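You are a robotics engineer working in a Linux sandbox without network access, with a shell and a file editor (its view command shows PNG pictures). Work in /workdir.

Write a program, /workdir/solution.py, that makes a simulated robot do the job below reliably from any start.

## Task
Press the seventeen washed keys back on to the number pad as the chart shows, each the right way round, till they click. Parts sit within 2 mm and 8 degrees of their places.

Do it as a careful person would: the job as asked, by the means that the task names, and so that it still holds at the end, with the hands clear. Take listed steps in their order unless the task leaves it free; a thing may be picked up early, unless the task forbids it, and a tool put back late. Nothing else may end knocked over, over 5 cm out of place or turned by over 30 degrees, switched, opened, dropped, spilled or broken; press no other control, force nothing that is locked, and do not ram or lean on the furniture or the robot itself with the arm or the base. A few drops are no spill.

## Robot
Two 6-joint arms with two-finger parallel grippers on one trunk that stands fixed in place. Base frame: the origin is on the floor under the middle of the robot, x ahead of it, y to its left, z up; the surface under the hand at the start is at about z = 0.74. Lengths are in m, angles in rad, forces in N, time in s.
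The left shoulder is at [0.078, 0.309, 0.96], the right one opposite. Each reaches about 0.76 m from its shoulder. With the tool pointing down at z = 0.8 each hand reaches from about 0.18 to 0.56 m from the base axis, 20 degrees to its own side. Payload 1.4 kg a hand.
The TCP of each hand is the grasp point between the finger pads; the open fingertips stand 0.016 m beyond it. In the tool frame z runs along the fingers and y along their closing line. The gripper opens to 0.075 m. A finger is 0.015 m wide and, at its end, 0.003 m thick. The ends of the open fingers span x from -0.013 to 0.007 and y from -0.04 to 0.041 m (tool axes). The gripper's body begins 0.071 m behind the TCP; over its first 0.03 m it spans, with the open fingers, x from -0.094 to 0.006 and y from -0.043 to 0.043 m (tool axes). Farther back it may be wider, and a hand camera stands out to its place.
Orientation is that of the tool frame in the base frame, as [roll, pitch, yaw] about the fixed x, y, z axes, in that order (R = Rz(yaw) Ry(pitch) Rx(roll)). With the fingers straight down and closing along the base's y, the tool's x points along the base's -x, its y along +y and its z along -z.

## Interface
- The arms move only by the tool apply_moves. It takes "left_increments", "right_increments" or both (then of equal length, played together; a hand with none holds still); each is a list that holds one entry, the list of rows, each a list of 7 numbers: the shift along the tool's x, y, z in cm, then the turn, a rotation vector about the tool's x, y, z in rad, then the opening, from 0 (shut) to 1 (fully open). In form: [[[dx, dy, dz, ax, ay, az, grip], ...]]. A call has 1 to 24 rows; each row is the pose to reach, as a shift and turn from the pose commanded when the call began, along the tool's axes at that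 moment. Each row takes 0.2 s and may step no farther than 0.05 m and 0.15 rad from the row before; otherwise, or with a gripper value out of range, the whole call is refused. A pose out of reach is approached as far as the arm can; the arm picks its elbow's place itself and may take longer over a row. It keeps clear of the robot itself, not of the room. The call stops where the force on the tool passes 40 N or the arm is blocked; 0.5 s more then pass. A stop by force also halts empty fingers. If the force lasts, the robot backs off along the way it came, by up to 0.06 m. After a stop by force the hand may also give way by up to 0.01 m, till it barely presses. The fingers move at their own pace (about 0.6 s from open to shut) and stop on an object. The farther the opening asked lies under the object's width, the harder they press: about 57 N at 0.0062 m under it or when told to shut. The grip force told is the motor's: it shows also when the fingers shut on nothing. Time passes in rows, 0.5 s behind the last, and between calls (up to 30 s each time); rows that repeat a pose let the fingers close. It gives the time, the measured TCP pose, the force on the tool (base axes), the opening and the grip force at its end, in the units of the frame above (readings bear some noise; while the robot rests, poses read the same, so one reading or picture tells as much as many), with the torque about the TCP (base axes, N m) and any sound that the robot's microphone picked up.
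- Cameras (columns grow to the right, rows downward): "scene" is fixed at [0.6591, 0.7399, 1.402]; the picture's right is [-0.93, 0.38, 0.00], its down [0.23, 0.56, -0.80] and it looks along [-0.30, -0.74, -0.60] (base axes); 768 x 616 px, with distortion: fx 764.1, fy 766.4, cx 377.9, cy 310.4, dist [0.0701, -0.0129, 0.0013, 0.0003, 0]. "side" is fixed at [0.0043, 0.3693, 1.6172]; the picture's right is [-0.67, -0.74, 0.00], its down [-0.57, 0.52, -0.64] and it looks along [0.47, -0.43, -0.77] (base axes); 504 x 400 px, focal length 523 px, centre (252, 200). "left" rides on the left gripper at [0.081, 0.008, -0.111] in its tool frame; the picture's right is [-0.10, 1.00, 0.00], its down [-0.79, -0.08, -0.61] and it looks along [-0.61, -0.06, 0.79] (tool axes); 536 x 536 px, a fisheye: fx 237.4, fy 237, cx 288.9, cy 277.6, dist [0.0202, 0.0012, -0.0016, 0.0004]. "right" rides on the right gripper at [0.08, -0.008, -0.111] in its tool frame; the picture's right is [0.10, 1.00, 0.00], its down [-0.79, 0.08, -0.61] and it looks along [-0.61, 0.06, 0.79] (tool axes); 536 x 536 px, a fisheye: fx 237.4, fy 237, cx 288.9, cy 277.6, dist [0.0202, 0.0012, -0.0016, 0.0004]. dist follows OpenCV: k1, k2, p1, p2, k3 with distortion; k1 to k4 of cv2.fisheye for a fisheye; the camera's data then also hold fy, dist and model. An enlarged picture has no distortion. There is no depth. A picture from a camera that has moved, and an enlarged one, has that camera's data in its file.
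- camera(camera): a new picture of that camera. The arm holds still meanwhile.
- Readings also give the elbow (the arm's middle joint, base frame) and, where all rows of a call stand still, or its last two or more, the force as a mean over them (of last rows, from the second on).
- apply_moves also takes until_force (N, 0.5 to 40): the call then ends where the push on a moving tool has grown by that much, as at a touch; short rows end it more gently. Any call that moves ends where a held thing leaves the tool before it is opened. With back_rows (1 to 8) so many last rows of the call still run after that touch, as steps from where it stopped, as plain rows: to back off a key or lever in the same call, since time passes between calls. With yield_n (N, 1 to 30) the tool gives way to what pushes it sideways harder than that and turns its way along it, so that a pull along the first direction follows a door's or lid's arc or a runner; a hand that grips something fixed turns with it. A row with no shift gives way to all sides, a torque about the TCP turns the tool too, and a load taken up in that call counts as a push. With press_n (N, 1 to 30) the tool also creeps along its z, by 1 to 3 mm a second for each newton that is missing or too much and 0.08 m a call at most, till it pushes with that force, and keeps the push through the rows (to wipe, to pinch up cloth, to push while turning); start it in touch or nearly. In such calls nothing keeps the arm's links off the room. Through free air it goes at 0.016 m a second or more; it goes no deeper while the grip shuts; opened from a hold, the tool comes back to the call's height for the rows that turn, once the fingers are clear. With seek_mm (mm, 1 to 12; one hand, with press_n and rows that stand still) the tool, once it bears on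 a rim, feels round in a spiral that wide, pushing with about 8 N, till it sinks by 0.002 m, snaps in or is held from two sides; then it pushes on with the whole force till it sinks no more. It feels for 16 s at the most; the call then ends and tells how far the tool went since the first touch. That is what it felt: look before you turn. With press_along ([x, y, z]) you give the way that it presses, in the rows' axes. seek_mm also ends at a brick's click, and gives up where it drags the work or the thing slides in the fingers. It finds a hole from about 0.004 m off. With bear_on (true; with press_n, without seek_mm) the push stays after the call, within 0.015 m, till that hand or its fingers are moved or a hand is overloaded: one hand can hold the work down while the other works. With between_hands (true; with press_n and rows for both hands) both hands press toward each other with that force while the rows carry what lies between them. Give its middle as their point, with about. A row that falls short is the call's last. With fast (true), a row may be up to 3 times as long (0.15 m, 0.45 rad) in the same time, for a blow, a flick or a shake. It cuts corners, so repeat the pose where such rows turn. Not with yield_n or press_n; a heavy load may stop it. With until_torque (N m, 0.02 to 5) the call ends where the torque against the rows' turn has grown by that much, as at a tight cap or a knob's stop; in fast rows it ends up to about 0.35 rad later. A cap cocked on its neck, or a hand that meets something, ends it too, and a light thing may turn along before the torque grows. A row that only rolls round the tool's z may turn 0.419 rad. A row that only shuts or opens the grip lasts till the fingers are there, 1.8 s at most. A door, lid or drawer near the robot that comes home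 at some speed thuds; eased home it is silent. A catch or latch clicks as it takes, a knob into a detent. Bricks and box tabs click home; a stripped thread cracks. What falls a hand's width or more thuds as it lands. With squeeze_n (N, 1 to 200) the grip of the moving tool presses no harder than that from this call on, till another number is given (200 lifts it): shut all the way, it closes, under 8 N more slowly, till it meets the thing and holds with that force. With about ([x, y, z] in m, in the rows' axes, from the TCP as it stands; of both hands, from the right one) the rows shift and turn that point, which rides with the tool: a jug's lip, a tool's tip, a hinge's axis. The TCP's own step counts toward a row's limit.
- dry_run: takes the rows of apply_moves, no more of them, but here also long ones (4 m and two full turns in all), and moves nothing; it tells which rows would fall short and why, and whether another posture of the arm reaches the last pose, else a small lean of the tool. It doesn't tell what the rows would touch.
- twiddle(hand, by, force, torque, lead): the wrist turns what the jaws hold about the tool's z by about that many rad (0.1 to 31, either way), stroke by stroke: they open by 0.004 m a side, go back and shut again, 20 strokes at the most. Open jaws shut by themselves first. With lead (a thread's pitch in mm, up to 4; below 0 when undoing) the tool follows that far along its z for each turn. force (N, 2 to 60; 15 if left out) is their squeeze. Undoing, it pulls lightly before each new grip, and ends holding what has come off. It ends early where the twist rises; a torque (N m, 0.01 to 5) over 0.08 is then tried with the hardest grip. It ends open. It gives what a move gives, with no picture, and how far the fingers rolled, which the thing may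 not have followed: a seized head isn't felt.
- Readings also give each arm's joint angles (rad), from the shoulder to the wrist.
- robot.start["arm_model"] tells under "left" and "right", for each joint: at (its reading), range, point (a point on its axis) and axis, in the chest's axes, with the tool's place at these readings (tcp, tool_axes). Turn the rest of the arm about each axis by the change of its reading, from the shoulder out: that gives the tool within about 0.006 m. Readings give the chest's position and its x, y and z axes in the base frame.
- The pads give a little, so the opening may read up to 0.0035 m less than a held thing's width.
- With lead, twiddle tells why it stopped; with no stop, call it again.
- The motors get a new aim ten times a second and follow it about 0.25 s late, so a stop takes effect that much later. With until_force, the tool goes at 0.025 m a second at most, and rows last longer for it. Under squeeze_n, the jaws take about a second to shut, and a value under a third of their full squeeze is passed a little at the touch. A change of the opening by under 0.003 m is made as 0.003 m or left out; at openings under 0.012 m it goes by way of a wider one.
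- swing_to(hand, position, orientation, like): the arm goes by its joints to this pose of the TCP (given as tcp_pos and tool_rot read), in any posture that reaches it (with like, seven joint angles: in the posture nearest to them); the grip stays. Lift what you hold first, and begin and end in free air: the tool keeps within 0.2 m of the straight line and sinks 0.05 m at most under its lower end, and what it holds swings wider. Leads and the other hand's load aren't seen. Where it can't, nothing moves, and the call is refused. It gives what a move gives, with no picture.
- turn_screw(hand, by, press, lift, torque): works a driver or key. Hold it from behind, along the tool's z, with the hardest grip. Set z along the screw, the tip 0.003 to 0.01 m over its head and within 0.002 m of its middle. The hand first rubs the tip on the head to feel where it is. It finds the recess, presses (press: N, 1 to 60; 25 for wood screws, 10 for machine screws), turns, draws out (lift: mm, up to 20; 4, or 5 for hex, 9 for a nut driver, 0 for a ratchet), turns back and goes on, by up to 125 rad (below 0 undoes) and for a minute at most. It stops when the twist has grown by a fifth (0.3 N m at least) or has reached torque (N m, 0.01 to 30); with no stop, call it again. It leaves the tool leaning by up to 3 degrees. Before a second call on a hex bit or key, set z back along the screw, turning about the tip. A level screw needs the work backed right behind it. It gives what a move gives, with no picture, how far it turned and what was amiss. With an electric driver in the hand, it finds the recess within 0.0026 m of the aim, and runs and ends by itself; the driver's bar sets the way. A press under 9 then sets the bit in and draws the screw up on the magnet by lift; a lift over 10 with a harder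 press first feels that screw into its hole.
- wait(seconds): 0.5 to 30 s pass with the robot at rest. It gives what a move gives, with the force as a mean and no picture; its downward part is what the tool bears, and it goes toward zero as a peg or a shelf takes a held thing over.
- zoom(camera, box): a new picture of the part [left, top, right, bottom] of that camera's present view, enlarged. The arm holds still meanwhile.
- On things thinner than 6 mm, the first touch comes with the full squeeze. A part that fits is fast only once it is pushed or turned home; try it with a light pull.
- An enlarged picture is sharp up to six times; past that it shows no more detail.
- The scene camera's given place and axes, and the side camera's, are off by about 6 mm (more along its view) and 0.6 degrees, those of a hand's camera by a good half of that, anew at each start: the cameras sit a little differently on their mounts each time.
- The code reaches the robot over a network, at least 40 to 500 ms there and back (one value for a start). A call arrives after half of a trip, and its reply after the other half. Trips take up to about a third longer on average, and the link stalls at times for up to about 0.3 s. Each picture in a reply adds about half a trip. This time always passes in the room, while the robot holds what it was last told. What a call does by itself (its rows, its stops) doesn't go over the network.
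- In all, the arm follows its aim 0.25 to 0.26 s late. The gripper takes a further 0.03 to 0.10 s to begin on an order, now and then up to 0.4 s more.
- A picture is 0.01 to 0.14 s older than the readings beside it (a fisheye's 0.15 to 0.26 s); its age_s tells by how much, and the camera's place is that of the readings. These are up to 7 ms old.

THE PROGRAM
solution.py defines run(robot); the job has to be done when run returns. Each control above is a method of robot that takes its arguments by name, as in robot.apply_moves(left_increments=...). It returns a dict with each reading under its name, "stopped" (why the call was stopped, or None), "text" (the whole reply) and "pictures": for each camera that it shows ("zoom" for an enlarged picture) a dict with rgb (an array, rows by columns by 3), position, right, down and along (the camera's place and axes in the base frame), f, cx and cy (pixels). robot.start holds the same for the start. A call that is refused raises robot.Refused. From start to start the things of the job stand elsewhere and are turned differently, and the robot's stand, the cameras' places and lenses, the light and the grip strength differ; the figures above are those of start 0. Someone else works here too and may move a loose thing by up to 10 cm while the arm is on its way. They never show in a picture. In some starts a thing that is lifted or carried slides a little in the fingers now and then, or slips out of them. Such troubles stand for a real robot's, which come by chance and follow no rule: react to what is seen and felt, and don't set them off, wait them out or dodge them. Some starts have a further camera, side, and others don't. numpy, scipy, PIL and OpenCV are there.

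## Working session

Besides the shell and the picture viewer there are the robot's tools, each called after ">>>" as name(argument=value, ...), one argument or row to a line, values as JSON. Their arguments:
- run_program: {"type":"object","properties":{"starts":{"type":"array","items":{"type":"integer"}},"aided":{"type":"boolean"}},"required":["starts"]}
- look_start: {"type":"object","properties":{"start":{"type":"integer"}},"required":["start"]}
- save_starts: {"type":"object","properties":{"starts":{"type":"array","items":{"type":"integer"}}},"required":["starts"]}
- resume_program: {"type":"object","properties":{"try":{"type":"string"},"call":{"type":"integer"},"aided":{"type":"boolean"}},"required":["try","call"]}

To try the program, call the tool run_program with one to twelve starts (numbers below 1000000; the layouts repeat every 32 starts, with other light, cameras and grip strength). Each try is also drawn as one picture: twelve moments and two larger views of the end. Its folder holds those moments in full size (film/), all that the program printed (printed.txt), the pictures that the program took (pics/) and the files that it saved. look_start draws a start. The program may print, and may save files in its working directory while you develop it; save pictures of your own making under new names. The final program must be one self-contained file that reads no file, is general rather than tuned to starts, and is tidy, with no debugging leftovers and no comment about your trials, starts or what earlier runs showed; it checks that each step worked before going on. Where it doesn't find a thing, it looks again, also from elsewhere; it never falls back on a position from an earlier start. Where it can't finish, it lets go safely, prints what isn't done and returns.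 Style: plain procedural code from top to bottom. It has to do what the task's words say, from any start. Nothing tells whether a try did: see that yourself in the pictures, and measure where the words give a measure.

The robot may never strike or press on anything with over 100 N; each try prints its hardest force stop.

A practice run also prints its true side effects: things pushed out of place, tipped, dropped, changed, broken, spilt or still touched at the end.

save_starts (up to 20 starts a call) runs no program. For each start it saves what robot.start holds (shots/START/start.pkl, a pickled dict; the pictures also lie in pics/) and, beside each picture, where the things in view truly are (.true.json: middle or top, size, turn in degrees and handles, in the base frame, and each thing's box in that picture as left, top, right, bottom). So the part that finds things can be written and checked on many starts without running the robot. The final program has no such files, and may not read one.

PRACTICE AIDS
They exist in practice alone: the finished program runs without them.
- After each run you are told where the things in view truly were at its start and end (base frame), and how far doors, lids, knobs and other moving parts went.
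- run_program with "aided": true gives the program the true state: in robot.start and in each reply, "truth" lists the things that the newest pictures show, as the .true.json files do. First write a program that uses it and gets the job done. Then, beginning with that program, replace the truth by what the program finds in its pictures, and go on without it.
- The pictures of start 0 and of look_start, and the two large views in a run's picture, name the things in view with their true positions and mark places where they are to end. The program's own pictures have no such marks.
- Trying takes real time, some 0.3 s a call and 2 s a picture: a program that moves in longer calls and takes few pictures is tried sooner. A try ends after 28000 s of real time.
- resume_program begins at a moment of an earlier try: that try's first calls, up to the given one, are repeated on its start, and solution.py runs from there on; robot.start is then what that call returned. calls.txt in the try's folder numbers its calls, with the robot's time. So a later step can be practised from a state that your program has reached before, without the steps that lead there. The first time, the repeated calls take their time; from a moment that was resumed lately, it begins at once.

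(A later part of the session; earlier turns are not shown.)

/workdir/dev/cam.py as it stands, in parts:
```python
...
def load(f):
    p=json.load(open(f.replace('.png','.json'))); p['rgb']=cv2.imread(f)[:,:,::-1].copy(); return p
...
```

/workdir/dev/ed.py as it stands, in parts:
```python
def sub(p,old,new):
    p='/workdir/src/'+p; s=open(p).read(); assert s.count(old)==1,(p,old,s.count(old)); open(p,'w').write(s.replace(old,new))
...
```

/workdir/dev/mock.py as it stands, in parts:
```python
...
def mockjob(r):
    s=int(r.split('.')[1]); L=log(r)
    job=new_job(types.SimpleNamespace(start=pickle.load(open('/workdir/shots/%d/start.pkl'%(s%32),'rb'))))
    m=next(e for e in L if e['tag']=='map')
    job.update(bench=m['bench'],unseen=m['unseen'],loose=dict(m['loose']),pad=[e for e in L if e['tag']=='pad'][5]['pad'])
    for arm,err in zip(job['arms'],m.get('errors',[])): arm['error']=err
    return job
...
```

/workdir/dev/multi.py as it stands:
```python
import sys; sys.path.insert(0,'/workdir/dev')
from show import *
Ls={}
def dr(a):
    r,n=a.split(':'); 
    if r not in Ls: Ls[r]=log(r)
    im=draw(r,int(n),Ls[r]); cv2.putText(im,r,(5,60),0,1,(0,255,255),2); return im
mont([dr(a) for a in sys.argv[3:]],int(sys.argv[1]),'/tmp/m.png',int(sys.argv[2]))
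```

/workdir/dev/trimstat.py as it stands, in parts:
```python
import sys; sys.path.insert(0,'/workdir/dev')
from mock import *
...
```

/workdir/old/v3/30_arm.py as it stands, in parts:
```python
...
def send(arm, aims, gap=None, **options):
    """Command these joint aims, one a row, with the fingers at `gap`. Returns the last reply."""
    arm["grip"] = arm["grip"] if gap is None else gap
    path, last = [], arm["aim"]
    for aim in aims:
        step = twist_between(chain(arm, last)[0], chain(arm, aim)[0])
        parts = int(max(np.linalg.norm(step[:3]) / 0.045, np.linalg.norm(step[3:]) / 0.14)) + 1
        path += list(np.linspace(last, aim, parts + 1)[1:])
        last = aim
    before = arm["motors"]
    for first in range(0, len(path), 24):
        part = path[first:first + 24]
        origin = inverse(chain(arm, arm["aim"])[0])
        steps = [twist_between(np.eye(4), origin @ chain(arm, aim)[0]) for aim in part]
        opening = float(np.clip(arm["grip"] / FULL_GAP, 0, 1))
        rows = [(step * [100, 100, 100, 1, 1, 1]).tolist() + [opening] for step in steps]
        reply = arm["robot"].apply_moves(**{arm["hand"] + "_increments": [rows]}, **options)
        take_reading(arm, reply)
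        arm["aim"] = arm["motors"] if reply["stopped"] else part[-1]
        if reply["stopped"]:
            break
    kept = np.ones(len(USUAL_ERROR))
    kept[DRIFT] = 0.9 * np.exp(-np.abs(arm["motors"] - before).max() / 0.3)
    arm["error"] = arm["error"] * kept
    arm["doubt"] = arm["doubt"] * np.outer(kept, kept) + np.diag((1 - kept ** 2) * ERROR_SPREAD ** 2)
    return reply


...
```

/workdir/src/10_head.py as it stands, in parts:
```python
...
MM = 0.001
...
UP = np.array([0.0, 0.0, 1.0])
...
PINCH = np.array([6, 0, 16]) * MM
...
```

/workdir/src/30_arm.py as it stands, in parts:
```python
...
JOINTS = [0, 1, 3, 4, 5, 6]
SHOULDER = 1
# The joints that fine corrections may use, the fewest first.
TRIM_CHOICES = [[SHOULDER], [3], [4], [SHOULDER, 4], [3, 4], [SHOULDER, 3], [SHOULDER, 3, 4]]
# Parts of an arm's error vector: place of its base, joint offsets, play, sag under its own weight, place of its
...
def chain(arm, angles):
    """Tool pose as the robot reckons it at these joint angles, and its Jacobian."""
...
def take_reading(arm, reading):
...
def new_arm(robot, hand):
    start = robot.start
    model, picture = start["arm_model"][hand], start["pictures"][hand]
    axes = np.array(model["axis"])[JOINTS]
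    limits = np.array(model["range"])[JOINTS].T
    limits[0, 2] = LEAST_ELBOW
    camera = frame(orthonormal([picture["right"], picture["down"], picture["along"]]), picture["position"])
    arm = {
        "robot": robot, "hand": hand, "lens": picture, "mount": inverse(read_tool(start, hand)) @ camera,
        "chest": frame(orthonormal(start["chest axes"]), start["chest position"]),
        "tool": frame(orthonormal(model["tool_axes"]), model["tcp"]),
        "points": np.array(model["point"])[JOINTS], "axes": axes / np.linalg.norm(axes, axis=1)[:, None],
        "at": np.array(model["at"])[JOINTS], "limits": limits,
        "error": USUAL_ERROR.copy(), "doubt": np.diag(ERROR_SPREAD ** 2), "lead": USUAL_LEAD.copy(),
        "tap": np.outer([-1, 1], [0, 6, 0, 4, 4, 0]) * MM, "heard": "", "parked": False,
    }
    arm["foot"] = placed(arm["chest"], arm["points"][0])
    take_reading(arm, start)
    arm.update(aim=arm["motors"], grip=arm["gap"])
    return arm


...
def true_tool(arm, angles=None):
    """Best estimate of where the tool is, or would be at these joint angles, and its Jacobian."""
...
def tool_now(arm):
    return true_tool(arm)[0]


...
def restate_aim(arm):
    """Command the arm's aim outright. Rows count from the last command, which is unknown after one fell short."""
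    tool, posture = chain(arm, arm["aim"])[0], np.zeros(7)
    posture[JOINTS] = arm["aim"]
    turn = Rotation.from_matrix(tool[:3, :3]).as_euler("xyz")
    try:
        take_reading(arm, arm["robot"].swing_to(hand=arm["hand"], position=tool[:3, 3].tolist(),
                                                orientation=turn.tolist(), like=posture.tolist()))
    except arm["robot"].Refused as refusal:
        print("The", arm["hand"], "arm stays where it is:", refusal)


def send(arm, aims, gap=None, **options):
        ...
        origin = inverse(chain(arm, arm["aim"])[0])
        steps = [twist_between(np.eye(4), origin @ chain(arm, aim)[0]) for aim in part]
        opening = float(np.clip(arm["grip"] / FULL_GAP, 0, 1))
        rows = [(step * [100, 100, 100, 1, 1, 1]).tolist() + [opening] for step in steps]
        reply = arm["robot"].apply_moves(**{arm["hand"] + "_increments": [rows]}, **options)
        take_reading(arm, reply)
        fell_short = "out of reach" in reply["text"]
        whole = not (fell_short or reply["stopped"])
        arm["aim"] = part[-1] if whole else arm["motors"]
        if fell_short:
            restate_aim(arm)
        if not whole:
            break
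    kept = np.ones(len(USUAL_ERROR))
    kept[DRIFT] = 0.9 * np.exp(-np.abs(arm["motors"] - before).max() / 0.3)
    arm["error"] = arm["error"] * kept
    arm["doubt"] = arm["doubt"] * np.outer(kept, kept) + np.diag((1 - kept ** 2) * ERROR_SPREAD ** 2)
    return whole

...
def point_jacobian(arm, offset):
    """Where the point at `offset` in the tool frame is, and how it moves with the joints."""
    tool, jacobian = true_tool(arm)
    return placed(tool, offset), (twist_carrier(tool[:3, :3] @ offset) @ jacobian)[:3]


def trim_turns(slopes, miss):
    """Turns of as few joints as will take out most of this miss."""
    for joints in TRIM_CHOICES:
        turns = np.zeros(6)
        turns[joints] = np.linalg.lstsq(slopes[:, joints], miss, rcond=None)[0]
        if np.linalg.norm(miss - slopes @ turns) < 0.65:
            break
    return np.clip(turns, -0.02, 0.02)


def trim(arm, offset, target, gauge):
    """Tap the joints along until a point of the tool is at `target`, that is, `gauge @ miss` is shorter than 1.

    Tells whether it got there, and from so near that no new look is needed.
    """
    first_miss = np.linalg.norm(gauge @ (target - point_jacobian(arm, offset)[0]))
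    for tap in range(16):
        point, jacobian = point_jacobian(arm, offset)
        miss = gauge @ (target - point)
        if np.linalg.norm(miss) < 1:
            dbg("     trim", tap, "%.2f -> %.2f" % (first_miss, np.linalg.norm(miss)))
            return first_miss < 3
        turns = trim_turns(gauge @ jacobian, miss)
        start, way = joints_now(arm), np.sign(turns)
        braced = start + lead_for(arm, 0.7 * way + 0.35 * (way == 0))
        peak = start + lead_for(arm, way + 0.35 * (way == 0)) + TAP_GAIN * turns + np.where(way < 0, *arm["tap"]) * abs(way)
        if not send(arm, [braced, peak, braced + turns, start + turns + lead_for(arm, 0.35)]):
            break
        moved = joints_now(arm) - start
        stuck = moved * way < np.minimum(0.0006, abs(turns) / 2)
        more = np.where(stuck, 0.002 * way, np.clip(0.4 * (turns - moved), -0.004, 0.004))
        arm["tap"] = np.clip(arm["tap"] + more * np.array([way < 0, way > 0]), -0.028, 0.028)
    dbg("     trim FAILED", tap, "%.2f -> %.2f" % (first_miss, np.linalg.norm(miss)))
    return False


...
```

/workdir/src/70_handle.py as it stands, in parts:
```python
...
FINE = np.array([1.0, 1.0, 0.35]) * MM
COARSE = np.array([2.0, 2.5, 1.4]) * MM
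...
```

View /tmp/m.png

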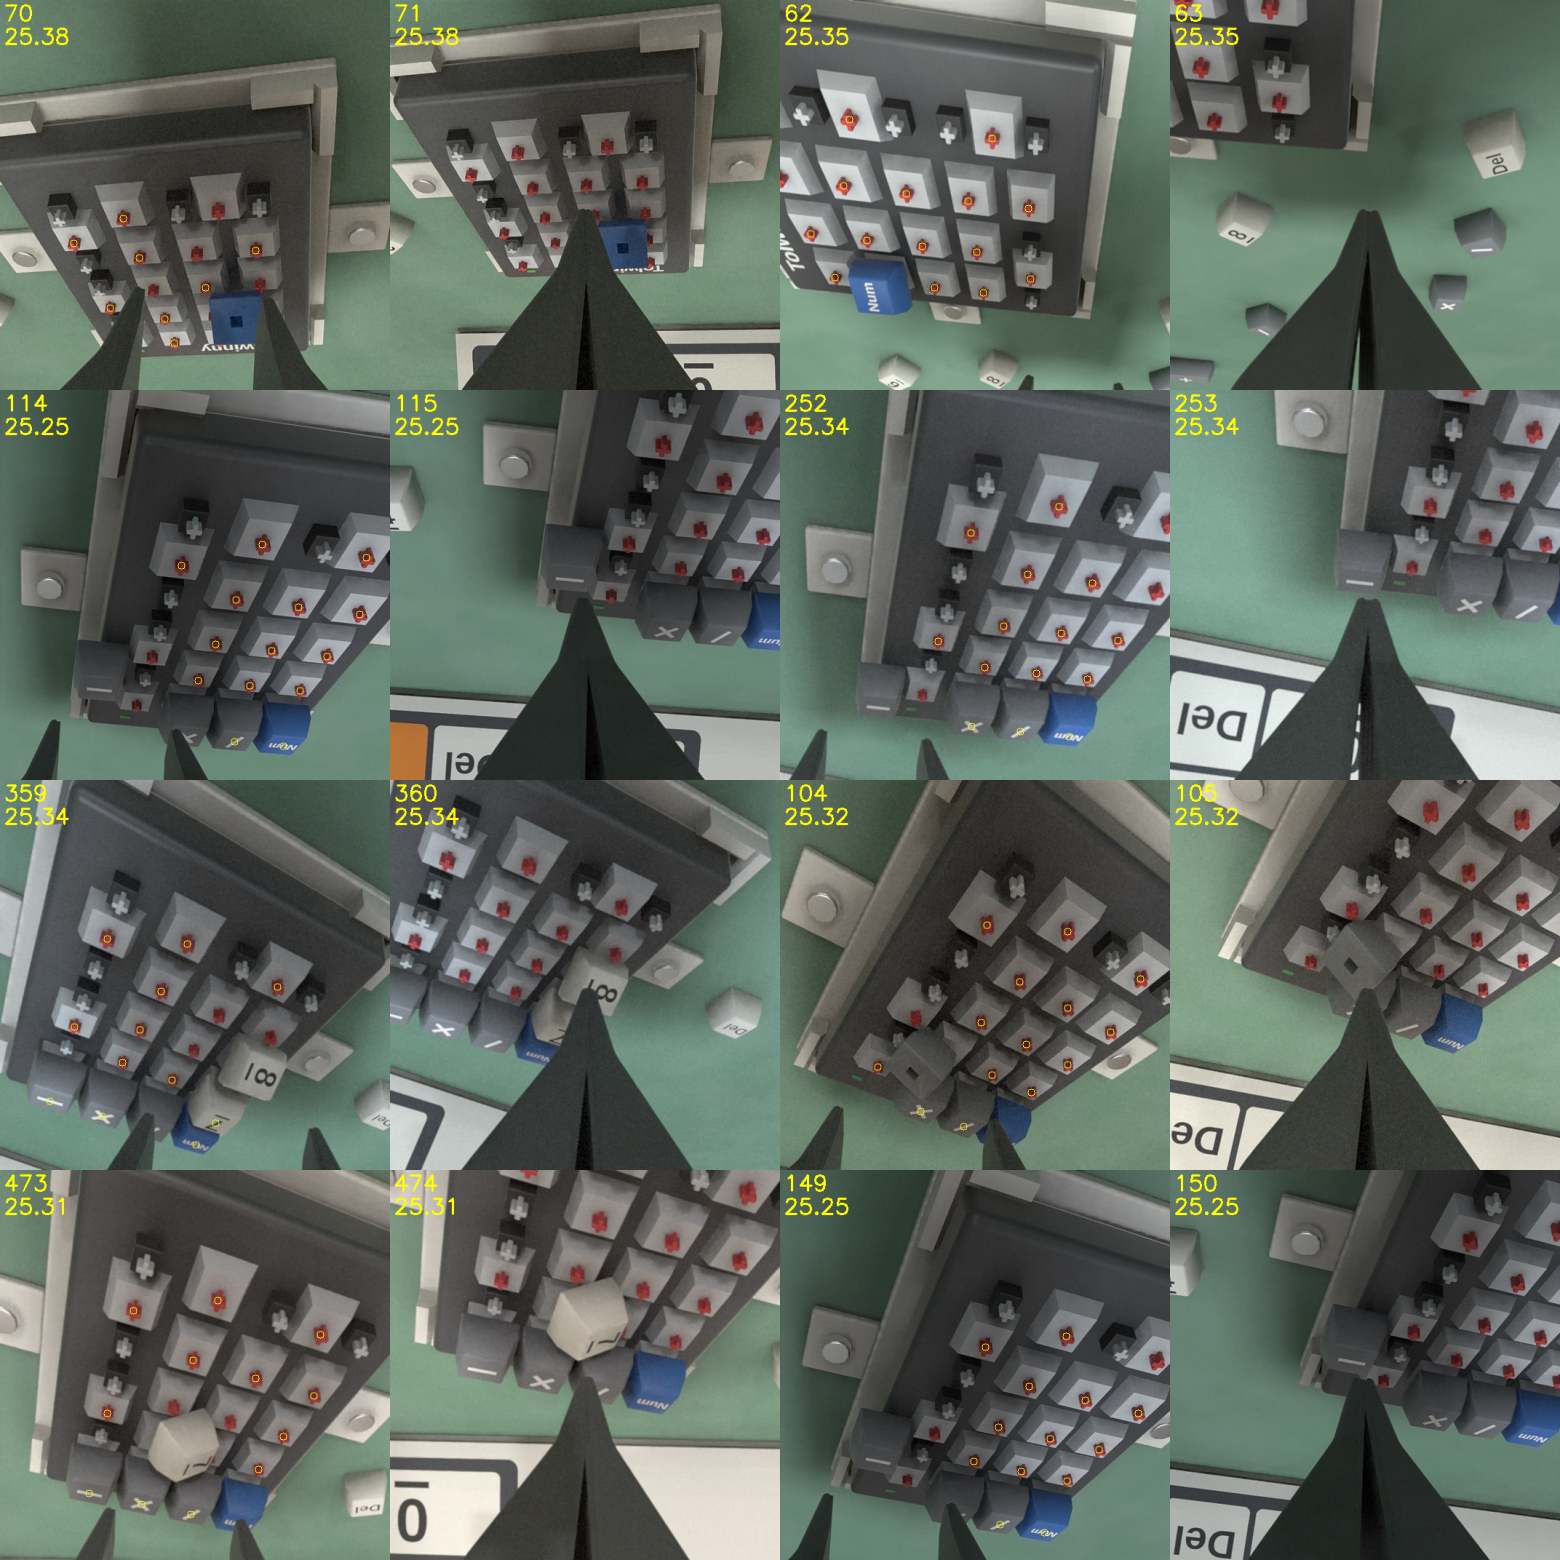

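```bash
cd /workdir && grep -n -B7 -A4 "out of reach" runs/025_start108/dbg.txt | cut -c1-210 | head -70; echo ======; grep -n -B8 -A4 "out of reach\|STOP.*force" runs/025_start38/dbg.txt | cut -c1-210; cat runs/025_start108/printed.txt | cut -c1-300 | head
```

```text
398-  relay 4 left 48 [322.9 259.6 743.5] -99 25
399-   see 4 288 [0.29, 0.88] (array([-2.3, -0.6, -0.7, -0.1,  0.2, -0.6]), 'z 739.4')
400-   see 4 289 [0.22, 0.87] (array([-1.3,  1.7, -1.4,  0.1,  0.2,  1.1]), 'z 738.3')
401-     trim FAILED 15 2.92 -> 11.81
402-   see 4 290 [0.24, 0.93] (array([ 0.2,  0.7, -0.2,  0. , -0.1, -0.1]), 'z 738.6')
403-     trim FAILED 15 13.04 -> 28.75
404-   see 4 291 [0.22, 0.84] (array([-1.3,  0.2, -0.7,  0.2, -0. , -0.9]), 'z 738.6')
405:   >> left hand out of reach, approached as far as the arm can row 1 (row 1: the arm would meet the robot's body; short by 0.004 m and 0.017 rad)
406-     trim FAILED 11 27.21 -> 30.61
407-   see 4 292 [0.25, 0.9] (array([ 0.7, -0.7, -0.4, -0.2,  0.3,  0.8]), 'z 738.9')
408:   >> left hand out of reach, approached as far as the arm can row 4 (row 4: joint 3 at its end (1 is at the shoulder); short by 0.004 m and 0.0 rad)
409-     trim FAILED 9 31.91 -> 25.49
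410-   see 4 293 [0.21, 0.92] (array([-1.8,  0.5, -1. ,  0.1, -0.1,  0.3]), 'z 738.4')
411:   >> left hand out of reach, approached as far as the arm can row 1 (row 1: joint 3 at its end (1 is at the shoulder); short by 0.007 m and 0.017 rad)
412-     trim FAILED 1 25.31 -> 29.37
413-   check 294 {'-': 0.23, '4': inf}
414-  read 297 - 0.65 0.02 [358.3 149.6 739.4] 168
415-  fallen 297 (1, 1) 1.00 [364.5 138.5 750.3] 105
416-KEY 4 cost inf None t 1947.0 call 1012 [358.5 141.7 748.5] -118 105
417-  relay 4 left 48 [322.9 259.6 743.4] -99 25
418-   see 4 298 [0.31, 0.9] (array([-2. , -1.2, -0.2, -0. , -0.1, -0.2]), 'z 740.0')
419-   see 4 299 [0.19, 0.92] (array([ 0.2,  0.3, -0.2, -0.1, -0.3, -0. ]), 'z 739.8')
420-     trim 6 1.38 -> 0.93
421-   (wide)
422-   held 300 [0.35, 0.62] [-0.5  5.9  5.5 36.8 -6.9  8.6] 0.0179 [ 0.4 -4.6 10.9]
423:   >> left hand out of reach, approached as far as the arm can row 1 (row 1: joint 4 at its end (1 is at the shoulder); short by 0.011 m and 0.017 rad)
424-   check 301 {'4': inf}
425-  CHANGE 302 3055 [ -6.4 -66.5   0. ] [493.2  73.8 740. ] 179 None
426-  CHANGE 302 1395 [-63.5   4.5   0. ] [564.3 130.8 740. ] 90 ('left', array([4. , 1.1, 3. ]))
427-     trim FAILED 15 2.02 -> 1.17
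======
315-  relay 7 left 48 [322.9 259.5 743.5] -99 25
316-   see 7 369 [0.05, 0.76] (array([ 4.2, -3.5, -3.2, -0.1,  0.1, -0.1]), 'z 736.8')
317-   see 7 370 [0.02, 0.82] (array([-7.9,  2.1,  1.9,  0.1,  0.2,  0.5]), 'z 740.2')
318-     trim 5 5.95 -> 0.91
319-   see 7 371 [0.03, 0.86] (array([-0.7,  0.1, -0.1,  0. ,  0.3,  0.1]), 'z 739.9')
320-     trim 5 1.06 -> 0.62
321-   (wide)
322-   held 372 [0.22, 0.63] [  0.    6.5   8.4  39.6 -10.7   9.2] 0.0176 [-0.3 -5.8  8.4]
323:   >> left hand out of reach, approached as far as the arm can row 1 (row 1: joint 4 at its end (1 is at the shoulder); short by 0.007 m and 0.0 rad)
324-   check 373 {'Num': inf, '7': inf}
325-  CHANGE 374 440 [52.3 37.1 27.5] [545.6 -88.3 767.5] 89 ('right', array([-4. ,  1.1,  3. ]))
326-     trim 1 6.15 -> 0.50
327-  SCOOP 376 0.0
--
482-     trim 2 4.50 -> 0.34
483-  SCOOP 509 0.0
484-  read 511 / 0.63 0.12 [392.4 -46.6 740.9] 135
485-  fallen 511 (1, 1) 0.98 [403.6 -53.2 750.8] 105
486-  read 512 / 0.52 0.23 [515.4 -95.3 740.5] -151
487-  read 513 / 0.57 0.14 [499.5  32.4 739.9] 121
488-KEY 7 cost inf None t 3211.8 call 1495 [396.8 -53.1 749. ] -91 105
489-  relay 7 left 48 [322.9 259.6 743.5] -99 25
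490:   >> STOP stopped in row 4 (left hand): the force on the tool passed its limit at 40 N (the readings are from after the stop); the commanded pose is now the measured one
491-KEY 7 cost inf None t 3227.9 call 1498 [396.8 -53.1 749. ] -91 105
492-  relay 7 left 48 [322.9 259.6 743.5] -99 25
493-   see 7 514 [0.91, 0.96] (array([-1.7,  1.7,  1.9, -0.1,  0.7,  0.1]), 'z 742.7')
The left arm stays where it is: it found no way there; nothing moved
call cap
```

```bash
cd /workdir && cat runs/025_start38/printed.txt | cut -c1-200| head -5; grep -c . /dev/null; for s in 108 25 27 28 31 32 33 34 35 36 37 38; do awk -v s=$s '/^KEY/{t=$NF; k=$2} /relay .* (left|right)/{l=$3" "$4" ->"$NF} /held/{ if(t>40 && l!=""){print s,k,t,l,$0; l=""}}' runs/025_start$s/dbg.txt; done | cut -c1-150; python dev/multi.py 4 390 25.108:299 25.108:300 25.38:371 25.38:372 25.108:289 25.108:291 25.38:476 25.38:514
```

```text
The left arm stays where it is: it found no way there; nothing moved
call cap
0
108 / 105 left 43 ->30    held 84 [0.96, 0.94] [ 0.   0.8  0.5 -0.   0.9  0.1] 0.0179 [-0.2 -2.6 11.5]
108 8 104 left 20 ->104    held 151 [0.0, 0.78] [ 0.   0.8  0.6  3.6 -1.6 -1.2] 0.0176 [ 0.2 -6.4  3.7]
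108 8 104 right 38 ->34    held 160 [0.28, 0.69] [-0.1  2.4  7.5 -4.5  1.2 -0.8] 0.0176 [ 0.1 -6.8  2.9]
108 4 180 left 32 ->116    held 229 [0.0, 0.97] [-0.1  0.1 -0.5  1.5  0.2 -0.2] 0.0179 [ 0.1 -5.4 11. ]
108 4 105 left 5 ->105    held 283 [0.24, 0.91] [ 0.1  1.5  1.   2.3  0.1 -0.9] 0.0179 [-0.  -4.9 11.7]
108 4 105 left 48 ->25    held 300 [0.35, 0.62] [-0.5  5.9  5.5 36.8 -6.9  8.6] 0.0179 [ 0.4 -4.6 10.9]
25 - 106 right 20 ->106    held 228 [0.52, 0.7] [  1.4   0.9   1.   -5.7 -16.6   0.4] 0.019 [ 2.1 -5.3 11.8]
25 - 104 right 48 ->24    held 235 [0.97, 0.96] [-0.   0.  -0.3  0.2 -1.  -0.4] 0.0177 [ 0.2 -2.9 10.9]
27 7 105 left 38 ->35    held 111 [0.9, 0.27] True 0.0181 [-0.  -2.  12.3]
27 8 180 left 43 ->105    held 147 [0.0, 0.95] [-0.6 -0.1 -0.4  0.4 -0.9  0.3] 0.0178 [-3.5  0.2 10.2]
27 8 105 left 48 ->25    held 160 [0.45, 0.97] [-0.1  3.4  0.9  0.7  2.3  0.6] 0.0178 [-0.4 -6.  10.9]
27 1 104 left 48 ->24    held 303 [0.96, 0.9] [-0.1  0.6  0.4  0.1 -0.  -0.6] 0.0178 [ 0.1 -3.6 11.9]
28 - 105 right 48 ->25    held 121 [0.96, 0.97] [-0.1  0.9  1.  -0.2  0.3 -0.6] 0.0178 [ 0.1 -3.5 11.6]
28 4 104 left 48 ->24    held 190 [0.06, 0.99] [-0.2  0.7  0.5  1.1  0.4 -1.3] 0.0176 [ 0.2 -3.9 10.8]
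28 6 105 right 48 ->25    held 249 [0.93, 0.83] [ 0.   0.6  0.5  0.1 -1.  -0.7] 0.0178 [ 0.2 -4.1 11.6]
28 + 105 right 48 ->25    held 308 [0.96, 0.92] [-1.   0.   0.2 -0.3 -0.6  0.1] 0.0369 [ 3.5 -0.1 11.8]
28 3 180 right 43 ->105    held 490 [0.0, 0.99] [ -2.    1.1   0.1  15.5 -31.9   1.9] 0.018 [ 7.1 -1.  -0.7]
31 Num 179 left 38 ->110    held 75 [0.0, 0.97] [ 0.8 -0.  -0.4  0.4  0.6 -0.6] 0.0177 [ 2.8  0.1 10.9]
31 Num 105 left 48 ->25    held 82 [0.04, 0.89] [ 0.1  0.5 -0.1 -0.2 -0.8 -0.6] 0.0177 [ 0.1 -3.7 11.7]
31 - 105 right 5 ->105    held 414 [0.98, 0.64] [-0.4 -0.9 -1.7 -2.   7.8 -0.5] 0.018 [-1.4 -1.5 13.4]
31 - 104 right 38 ->34    held 423 [0.98, 0.97] [0.  0.6 0.2 0.  0.8 0.3] 0.0177 [-0.2 -2.8 12.7]
31 7 180 left 43 ->105    held 510 [0.29, 0.3] True 0.0201 [-0.   4.5  3. ]
31 8 105 left 48 ->25    held 546 [0.49, 0.72] [ 0.1  8.6  8.5 41.9  1.1 -0.6] 0.018 [-0.1 -6.5  9.7]
32 - 105 left -32 ->25    held 139 [0.0, 0.26] True 0.0216 [-0.   6.3 -8.7]
32 - 179 left 43 ->106    held 158 [0.0, 0.8] [-2.1  0.1 -0.3  0.4 -0.7 -0.3] 0.0175 [-1.9 -0.1 10.6]
32 - 179 right 43 ->105    held 173 [0.0, 0.82] [-1.2  0.3 -0.6 -0.5 -1.8  5.9] 0.0175 [-3.5 -0.  10.8]
32 - 105 right 48 ->25    held 182 [0.0, 0.98] [-0.1  1.1  6.7 -0.4  0.4 -0.2] 0.0177 [ 0.1 -7.   7.5]
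32 7 179 left 43 ->105    held 234 [0.0, 0.95] [-0.5  0.  -0.4 -0.6 -0.3  0.4] 0.0177 [-2.5 -0.1 10.4]
32 5 105 left -32 ->25    held 362 [0.0, 0.92] [-0.1  1.5 -0.4 -1.9 -3.5  1. ] 0.0177 [ 0.2 -1.3  2.2]
32 6 106 left 5 ->106    held 419 [0.3, 0.81] [ 0.1  1.5  0.3  0.5 -0.8  0.3] 0.0177 [ 0.  -3.8 12.5]
32 6 105 left 48 ->25    held 426 [0.29, 0.65] [-0.   1.2  0.6  0.5  1.9 -0.8] 0.0178 [-0.2 -4.8  9.7]
32 + 103 right 38 ->33    held 480 [0.94, 0.97] [ 0.1 -0.1 -0.2 -0.2  0.1 -1.1] 0.0369 [ 3.3  0.1 10.8]
33 x 105 left 20 ->105    held 137 [0.0, 1.0] [-0.1  0.2  0.7  0.   0.1  0.7] 0.0178 [ 0.  -4.5  3.1]
33 x 104 left -32 ->24    held 150 [0.0, 0.92] [-0.1  0.3  0.1 -0.5  0.  -0.3] 0.0176 [ 0.1 -0.3  2.4]
33 - 104 right 32 ->104    held 178 [0.0, 1.0] [ 0.   1.   1.2  1.4 -0.8  0.2] 0.0176 [ 0.  -6.6  3.9]
33 - 105 right -32 ->25    held 194 [0.0, 0.91] [ 0.1  0.1  0.1  0.  -1.6  0.8] 0.0174 [-0.1  0.3  2.8]
33 8 179 right 43 ->105    held 248 [0.0, 0.71] [ 0.3  0.  -2.4 -0.5 -0.8 -0.4] 0.0178 [-3.6 -0.1 11.7]
33 8 105 right 48 ->25    held 256 [0.95, 0.79] [ 0.   1.7  2.1  0.3  0.1 -0.1] 0.0178 [-0.  -5.   8.2]
33 4 104 left 48 ->24    held 343 [0.94, 1.0] [-0.   0.6  0.2  0.1  2.4  0.5] 0.0178 [-0.5 -4.8 10.9]
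33 1 105 left 48 ->25    held 448 [-0.06, 0.93] [ 0.   0.7 -0.2  2.8  0.6  0.3] 0.0178 [-0.2 -2.6 12.9]
34 Num 180 right 32 ->116    held 102 [0.0, 0.97] [ 0.  -1.4 -0.6  0.5 -1.2 -0.4] 0.0179 [ 0.2 -2.7  9.6]
34 Num 104 right 48 ->24    held 109 [0.95, 0.99] [-0.1  0.7  0.8 -0.2 -0.4 -0. ] 0.0177 [ 0.1 -3.7 11.5]
34 x 180 right 43 ->105    held 184 [0.0, 0.82] [-0.1  0.4 -0.6 -0.9 -0.6  6. ] 0.0175 [-3.1 -0.2 10.6]
34 x 104 right 48 ->24    held 197 [0.98, 0.96] [-0.   0.8  0.4 -0.1  0.4  0.1] 0.0177 [-0.1 -3.9 11.5]
35 Num 179 left 48 ->100    held 85 [0.14, 0.15] True 0.0197 [0.  4.1 3. ]
35 x 180 right 43 ->105    held 246 [0.0, 0.89] [-0.2  0.4 -1.1 -1.5 -1.3  6.1] 0.0175 [-3.9 -0.3 11.6]
35 x 104 right 48 ->24    held 255 [0.98, 0.79] [ 0.2  0.9  0.3  0.2 -0.8  0.7] 0.0177 [-0.1 -3.4 11. ]
35 - 105 right 32 ->105    held 378 [0.0, 0.83] [-0.   0.2  0.6  1.3 -0.1  0.2] 0.0179 [ 0.  -4.   4.2]
36 5 105 right 48 ->25    held 222 [0.52, 0.86] [0.  0.2 0.3 0.2 0.6 0.1] 0.0178 [-0.1 -3.6  9.7]
36 1 104 right 48 ->24    held 357 [-0.03, 0.83] [ 0.1  0.1 -0.4  0.8 -3.  -0.8] 0.0178 [ 0.6 -3.  13.5]
37 7 105 right 48 ->25    held 397 [0.7, 0.69] [ 0.2  0.5 -0.3 -1.8  1.3  1.6] 0.0172 [-0.6 -1.8 14.9]
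37 8 180 left 43 ->105    >> STOP stopped in row 2 (right hand): the held thing left the tool; the commanded pose is now the measured one
37 8 179 left 43 ->105    >> STOP stopped in row 4 (right hand): the held thing left the tool; the commanded pose is now the measured one
38 - 105 left 37 ->31    held 306 [0.19, 0.22] True 0.0204 [ 0.  -1.9 12.4]
38 7 105 left 20 ->105    held 363 [0.03, 0.88] [-0.3  1.5  0.9  0.3  6.  -2. ] 0.0178 [-0.8 -3.8 11.2]
38 7 105 left 48 ->25    held 372 [0.22, 0.63] [  0.    6.5   8.4  39.6 -10.7   9.2] 0.0176 [-0.3 -5.8  8.4]
38 7 106 right 48 ->26    held 401 [0.24, 0.53] True 0.0178 [-0.  -3.6 12.6]
```

View /tmp/m.png

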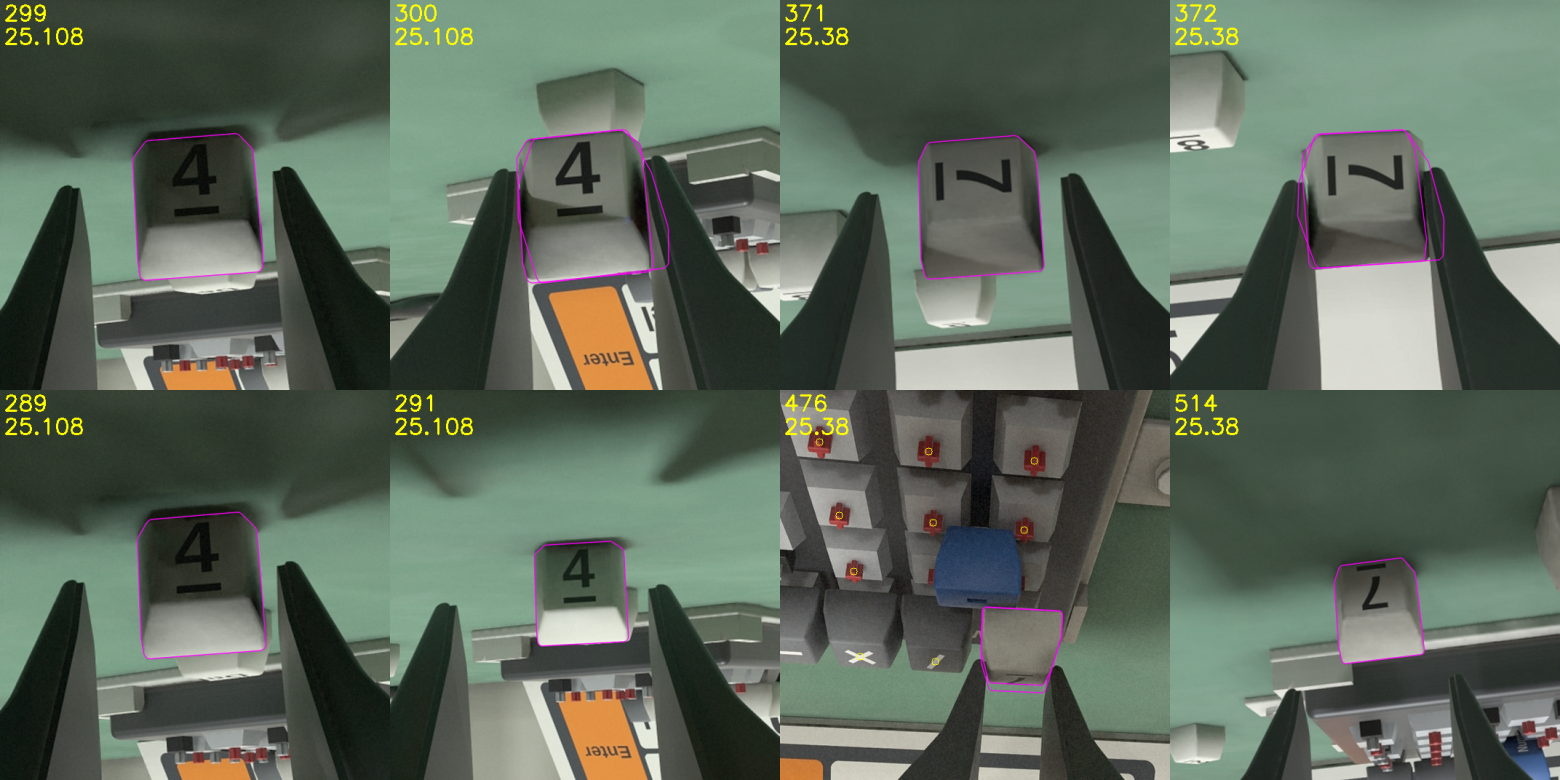

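```bash
cd /workdir && python - <<'E'
import sys; sys.path.insert(0,'dev')
from mock import *
job=mockjob('25.38'); arm=job['arms'][1]
np.set_printoptions(precision=3,suppress=True,linewidth=200)
S=[s for s in pickle.load(open('runs/025_start38/sends.pkl','rb')) if s['hand']=='left']
for s in S[-6:]:
    print(s['call'],s['by'],s['whole'],len(s['aims']),'a0-m0',s['a0']-s['m0'],'\n   m0',s['m0'],true_tool(arm,s['m0'])[0][:3,3],'\n   m1',s['m1'],true_tool(arm,s['m1'])[0][:3,3],s['force'])
s=[s for s in S if not s['whole']][-1]
for a in s['aims']: print(a,true_tool(arm,a)[0][:3,3])
print(arm['limits'], job['pad'][:3,3])
E
sed -n 1494,1499p runs/025_start38/calls.txt | cut -c1-200
```

```text
1191 follow True 12 a0-m0 [ 0.01   0.017 -0.157  0.148  0.     0.018] 
   m0 [-0.496  0.57   1.412  0.871  1.813  0.561] [0.458 0.535 0.906] 
   m1 [-0.24   0.74   1.36   0.48   2.049  0.567] [0.579 0.484 0.876] [-3.4, -0.6, -0.4]
1193 follow True 21 a0-m0 [ 0.011  0.012 -0.156  0.145  0.005  0.01 ] 
   m0 [-0.24   0.74   1.36   0.48   2.049  0.567] [0.579 0.484 0.876] 
   m1 [-0.422  0.178  1.843  1.208  1.574 -0.384] [0.3   0.428 0.934] [1.0, 0.5, 1.9]
1198 follow True 21 a0-m0 [ 0.011  0.01  -0.124  0.118  0.001  0.008] 
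   m0 [-0.422  0.178  1.843  1.208  1.574 -0.384] [0.3   0.428 0.934] 
   m1 [-0.822  0.315  1.735  0.945  1.703  0.518] [0.308 0.567 0.914] [-1.3, 0.1, 0.1]
1200 follow True 21 a0-m0 [ 0.014 -0.    -0.124  0.134  0.001  0.02 ] 
   m0 [-0.822  0.315  1.735  0.945  1.703  0.518] [0.308 0.567 0.914] 
   m1 [-0.424  0.168  1.845  1.205  1.57  -0.387] [0.301 0.428 0.936] [0.1, 1.0, 0.8]
1498 follow False 29 a0-m0 [ 0.014  0.019 -0.126  0.122  0.004  0.012] 
   m0 [-0.424  0.168  1.845  1.205  1.57  -0.387] [0.301 0.428 0.936] 
   m1 [1.014 0.783 1.819 0.073 2.25  0.847] [ 0.374 -0.058  0.758] [-0.3, 0.3, 0.2]
1499 follow True 6 a0-m0 [0. 0. 0. 0. 0. 0.] 
   m0 [1.014 0.783 1.819 0.073 2.25  0.847] [ 0.374 -0.058  0.758] 
   m1 [1.002 0.721 1.805 0.152 2.243 0.817] [ 0.378 -0.054  0.783] [-2.1, 2.9, 0.5]
[-0.314  0.081  1.936  1.112  1.527 -0.267] [0.313 0.388 0.935]
[-0.208  0.024  2.022  1.025  1.52  -0.162] [0.318 0.355 0.928]
[-0.095 -0.019  2.095  0.936  1.568 -0.049] [0.323 0.328 0.921]
[ 0.022 -0.047  2.153  0.847  1.588  0.065] [0.329 0.296 0.914]
[ 0.14  -0.058  2.197  0.759  1.622  0.178] [0.334 0.263 0.907]
[ 0.255 -0.008  2.226  0.675  1.666  0.283] [0.337 0.233 0.888]
[0.363 0.016 2.24  0.597 1.718 0.38 ] [0.341 0.203 0.881]
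[0.463 0.054 2.24  0.525 1.773 0.464] [0.346 0.174 0.874]
[0.552 0.102 2.191 0.462 1.83  0.537] [0.362 0.139 0.877]
[0.631 0.158 2.169 0.408 1.887 0.599] [0.365 0.112 0.87 ]
[0.699 0.217 2.137 0.362 1.941 0.651] [0.369 0.086 0.864]
[0.758 0.277 2.1   0.325 1.991 0.693] [0.372 0.062 0.858]
[0.808 0.336 2.057 0.295 2.038 0.727] [0.375 0.04  0.852]
[0.85  0.393 2.012 0.272 2.081 0.754] [0.377 0.02  0.846]
[0.886 0.446 1.966 0.255 2.119 0.776] [0.38  0.002 0.841]
[0.916 0.495 1.922 0.243 2.153 0.792] [ 0.382 -0.014  0.837]
[0.94  0.538 1.879 0.234 2.182 0.805] [ 0.384 -0.028  0.833]
[0.96  0.576 1.841 0.227 2.207 0.815] [ 0.385 -0.04   0.829]
[0.976 0.608 1.807 0.224 2.227 0.822] [ 0.386 -0.05   0.827]
[0.987 0.633 1.78  0.221 2.243 0.827] [ 0.387 -0.058  0.824]
[0.996 0.651 1.76  0.22  2.254 0.83 ] [ 0.388 -0.063  0.823]
[1.    0.662 1.748 0.219 2.261 0.832] [ 0.389 -0.066  0.822]
[1.002 0.666 1.744 0.219 2.263 0.832] [ 0.389 -0.067  0.822]
[1.002 0.707 1.797 0.161 2.263 0.832] [ 0.382 -0.056  0.792]
[1.002 0.74  1.805 0.12  2.263 0.832] [ 0.381 -0.055  0.778]
[1.002 0.752 1.808 0.105 2.263 0.832] [ 0.381 -0.055  0.773]
[1.002 0.752 1.808 0.105 2.263 0.832] [ 0.381 -0.055  0.773]
[1.002 0.752 1.808 0.105 2.263 0.832] [ 0.381 -0.055  0.773]
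[0.999 0.731 1.796 0.14  2.25  0.821] [ 0.382 -0.056  0.782]
[[-2.583 -1.536  0.42  -1.536  0.035 -2.059]
 [ 3.019  2.059  3.054  1.536  3.107  2.059]] [ 0.509 -0.036  0.74 ]
1494 3214.4 s zoom
1495 3220.8 s apply_moves
1496 3226.4 s apply_moves
1497 3227.9 s apply_moves
1498 3230.4 s apply_moves
1499 3230.7 s zoom
```

```bash
cd /workdir && cat dev/ed.py && cat > /tmp/e1.py <<'E'
import sys; sys.path.insert(0,'/workdir/dev')
from ed import sub, between
# --- aim resync
sub('30_arm.py','''    """Command the arm's aim outright. Rows count from the last command, which is unknown after one fell short."""
    tool, posture = chain(arm, arm["aim"])[0], np.zeros(7)
    posture[JOINTS] = arm["aim"]
    turn = Rotation.from_matrix(tool[:3, :3]).as_euler("xyz")
    try:
        take_reading(arm, arm["robot"].swing_to(hand=arm["hand"], position=tool[:3, 3].tolist(),
                                                orientation=turn.tolist(), like=posture.tolist()))
    except arm["robot"].Refused as refusal:
        print("The", arm["hand"], "arm stays where it is:", refusal)
''','''    """Command the present posture outright. Rows count from the last command, which is unsure after one fell short."""
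    posture = np.zeros(7)
    posture[JOINTS] = np.clip(arm["motors"], arm["limits"][0] + 0.03, arm["limits"][1] - 0.03)
    tool = chain(arm, posture[JOINTS])[0]
    turn = Rotation.from_matrix(tool[:3, :3]).as_euler("xyz")
    try:
        take_reading(arm, arm["robot"].swing_to(hand=arm["hand"], position=tool[:3, 3].tolist(),
                                                orientation=turn.tolist(), like=posture.tolist()))
        arm.update(aim=posture[JOINTS], unsure=False)
    except arm["robot"].Refused:
        arm["unsure"] = True
''')
sub('30_arm.py','''        arm["aim"] = part[-1] if whole else arm["motors"]
        if fell_short:
''','''        arm["aim"] = arm["motors"] if reply["stopped"] else part[-1]
        if fell_short or arm["unsure"]:
''')
sub('30_arm.py','''"heard": "", "parked": False,''','''"heard": "", "parked": False, "unsure": False,''')
# --- trim
sub('30_arm.py','''TRIM_CHOICES = [[SHOULDER], [3], [4], [SHOULDER, 4], [3, 4], [SHOULDER, 3], [SHOULDER, 3, 4]]''',
 '''TRIM_CHOICES = [[SHOULDER], [3], [4], [SHOULDER, 4], [3, 4], [SHOULDER, 3], [SHOULDER, 3, 4], [0, SHOULDER, 2]]''')
sub('30_arm.py','''        if np.linalg.norm(miss - slopes @ turns) < 0.65:
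            break
    return np.clip(turns, -0.02, 0.02)
''','''        at_odds = np.linalg.norm(slopes * turns, axis=0).max() > 5 * np.linalg.norm(miss)
        if np.linalg.norm(miss - slopes @ turns) < 0.65 and not at_odds:
            break
    return turns / max(1, np.abs(turns).max() / 0.02)
''')
sub('30_arm.py','''            return first_miss < 3
''','''            return first_miss < 3
        if np.linalg.norm(miss) > first_miss + 6:
            break
''')
E
python /tmp/e1.py; cat dev/trimstat.py
```

```text
def sub(p,old,new):
    p='/workdir/src/'+p; s=open(p).read(); assert s.count(old)==1,(p,old,s.count(old)); open(p,'w').write(s.replace(old,new))
def between(p,a,b,new):
    p='/workdir/src/'+p; s=open(p).read(); i=s.index(a); j=s.index(b,i) if b else len(s); open(p,'w').write(s[:i]+new+s[j:])
import sys; sys.path.insert(0,'/workdir/dev')
from mock import *
job=mockjob('22.12'); arms={a['hand']:a for a in job['arms']}
rows=[]
for di,d in enumerate(sorted(glob.glob('runs/%03d_*'%int(sys.argv[1])))):
    S=pickle.load(open(d+'/sends.pkl','rb'))
    for e in S:
        if e['by']!='trim': continue
        arm=arms[e['hand']]; r=np.linalg.norm((chain(arm,e['m0'])[0][:3,3]-arm['foot'])[:2])
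        turns=e['aims'][2]-e['aims'][0]
        q0=e['m0']-e['play']*np.tanh((e['a0']-e['m0'])/.003); q1=e['m1']-e['play']*np.tanh((e['aims'][-1]-e['m1'])/.003)
        for j in (1,3,4):
            if abs(turns[j])>1e-6: rows.append((di*2+(e['hand']=='left'),j,r,turns[j]/MM,(e['aims'][1]-q0)[j]/MM,(q1-q0)[j]/MM,e['m0'][2]))
R=np.array(rows); np.save('/tmp/R.npy',R); print(len(R))
for j in (1,3,4):
  for sg in (-1,1):
    for lo,hi in ((0,.33),(.33,.4),(.4,.47),(.47,.54),(.54,.6),(.6,.8)):
        m=(R[:,1]==j)&(R[:,3]*sg>0)&(R[:,2]>lo)&(R[:,2]<=hi); X=R[m]; mv=X[:,5]*sg>1.5
        if mv.sum()>3: print(j,sg,lo,len(X),'moved %.2f'%mv.mean(),'want %.1f'%np.median(abs(X[:,3])),'over',np.percentile((X[:,5]-X[:,3])*sg,[5,25,50,75,95]),'peak-move',np.percentile((X[mv,4]-X[mv,5])*sg,[10,50,90]))
```

```bash
cd /workdir && python - <<'E'
import sys; sys.path.insert(0,'dev')
from mock import *
job=mockjob('25.108'); arms={a['hand']:a for a in job['arms']}
rng=np.random.default_rng(0)
def test(S):
    out={'fine':[],'coarse':[],'line':[]}
    for s in S:
        arm=arms[s['hand']]; arm['motors']=arm['aim']=s['m0']
        tool=tool_now(arm); p,J=point_jacobian(arm,PINCH)
        way=J[:,1]/J[2,1]
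        G={'fine':np.array([np.cross(tool[:3, 1], UP), tool[:3, 1], UP]) / FINE[:, None],'coarse':np.array([np.cross(tool[:3, 1], UP), tool[:3, 1], UP]) / COARSE[:, None],'line':np.vstack([(np.eye(3) - np.outer(way, UP))[:2] / .45e-3, UP / (5 * MM)])}
        for k,g in G.items():
            miss=g@(rng.normal(size=3)*1.5*MM)
            if np.linalg.norm(miss)>1: out[k].append(trim_turns(g@J,miss)[0]!=0)
    return {k:(len(v),round(float(np.mean(v)),3)) for k,v in out.items()}
S=[s for d in glob.glob('runs/024_*') for s in pickle.load(open(d+'/sends.pkl','rb')) if s['by']=='trim'][::3]
print(test(S))
S=[s for s in pickle.load(open('runs/025_start108/sends.pkl','rb')) if s['by']=='trim' and 930<s['call']<965]
print(test(S*3), S[0]['m0'])
E
```

```text
{'fine': (1513, 0.002), 'coarse': (1052, 0.001), 'line': (1504, 0.0)}
{'fine': (67, 0.075), 'coarse': (45, 0.0), 'line': (66, 0.0)} [ 0.5  0.4  2.8 -0.8  1.6  0.1]
```

```bash
cd /workdir && python - <<'E'
import sys; sys.path.insert(0,'dev')
from mock import *
np.set_printoptions(precision=3,suppress=True,linewidth=200)
S=[s for s in pickle.load(open('runs/025_start108/sends.pkl','rb')) if 925<s['call']<985]
for s in S[::4]: print(s['call'],s['by'],s['m0'],s['a0']-s['m0'])
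S=[s for d in glob.glob('runs/02[45]_*') for s in pickle.load(open(d+'/sends.pkl','rb')) if s['by']=='trim']
e=np.array([s['m0'][2] for s in S]); w=np.array([s['m1'][2]-s['m0'][2] for s in S])
for lo in np.arange(.4,3,.15):
    m=(e>lo)&(e<=lo+.15)
    if m.any(): print('%.2f'%lo,m.sum(),'%.1f %.1f'%(w[m].mean()*1e3,w[m].std()*1e3))
E
```

```text
926 follow [0.485 0.598 1.908 0.607 1.555 0.042] [ 0.004  0.007  0.005 -0.011  0.006  0.011]
930 follow [0.487 0.593 1.911 0.628 1.557 0.042] [ 0.002  0.005 -0.001 -0.006  0.002  0.012]
939 follow [ 0.488  0.238  2.766 -0.627  1.581  0.056] [ 0.013  0.017  0.004 -0.04   0.009  0.019]
944 trim [ 0.497  0.438  2.797 -0.864  1.574  0.056] [ 0.003  0.013  0.001 -0.004  0.002  0.013]
948 trim [ 0.494  0.466  2.829 -0.953  1.573  0.058] [ 0.008  0.008 -0.002  0.006  0.003  0.011]
952 trim [ 0.494  0.482  2.861 -1.021  1.573  0.057] [ 0.005  0.02   0.005 -0.022  0.003  0.014]
956 trim [ 0.491  0.505  2.9   -1.099  1.571  0.056] [ 0.005  0.021  0.002 -0.02   0.002  0.014]
961 trim [ 0.489  0.532  2.951 -1.19   1.569  0.056] [ 0.006  0.012 -0.002 -0.006  0.002  0.013]
965 trim [ 0.485  0.543  3.005 -1.25   1.567  0.054] [ 0.005  0.019 -0.003 -0.017  0.003  0.013]
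969 trim [ 0.478  0.518  3.051 -1.258  1.534  0.051] [ 0.009  0.034  0.004 -0.036  0.024  0.014]
973 trim [ 0.474  0.483  3.055 -1.26   1.531  0.053] [ 0.007  0.029  0.009 -0.032  0.016  0.013]
978 trim [ 0.476  0.443  3.054 -1.26   1.531  0.056] [ 0.004  0.034  0.012 -0.037  0.007  0.012]
982 trim [ 0.473  0.4    3.054 -1.251  1.531  0.057] [ 0.005  0.032  0.011 -0.036  0.011  0.013]
0.40 13 -9.7 16.3
0.55 1 12.9 0.0
0.70 13 0.1 2.3
0.85 101 0.3 2.1
1.00 550 0.3 1.4
1.15 1394 0.5 2.2
1.30 1657 0.4 2.1
1.45 1118 0.5 2.9
1.60 1006 0.5 2.5
1.75 826 0.5 1.9
1.90 360 0.7 2.1
2.05 384 0.6 2.0
2.20 249 0.7 2.6
2.35 199 1.0 2.9
2.50 53 0.2 1.6
2.65 12 2.5 3.5
2.80 73 2.0 4.2
2.95 37 3.0 5.2
```

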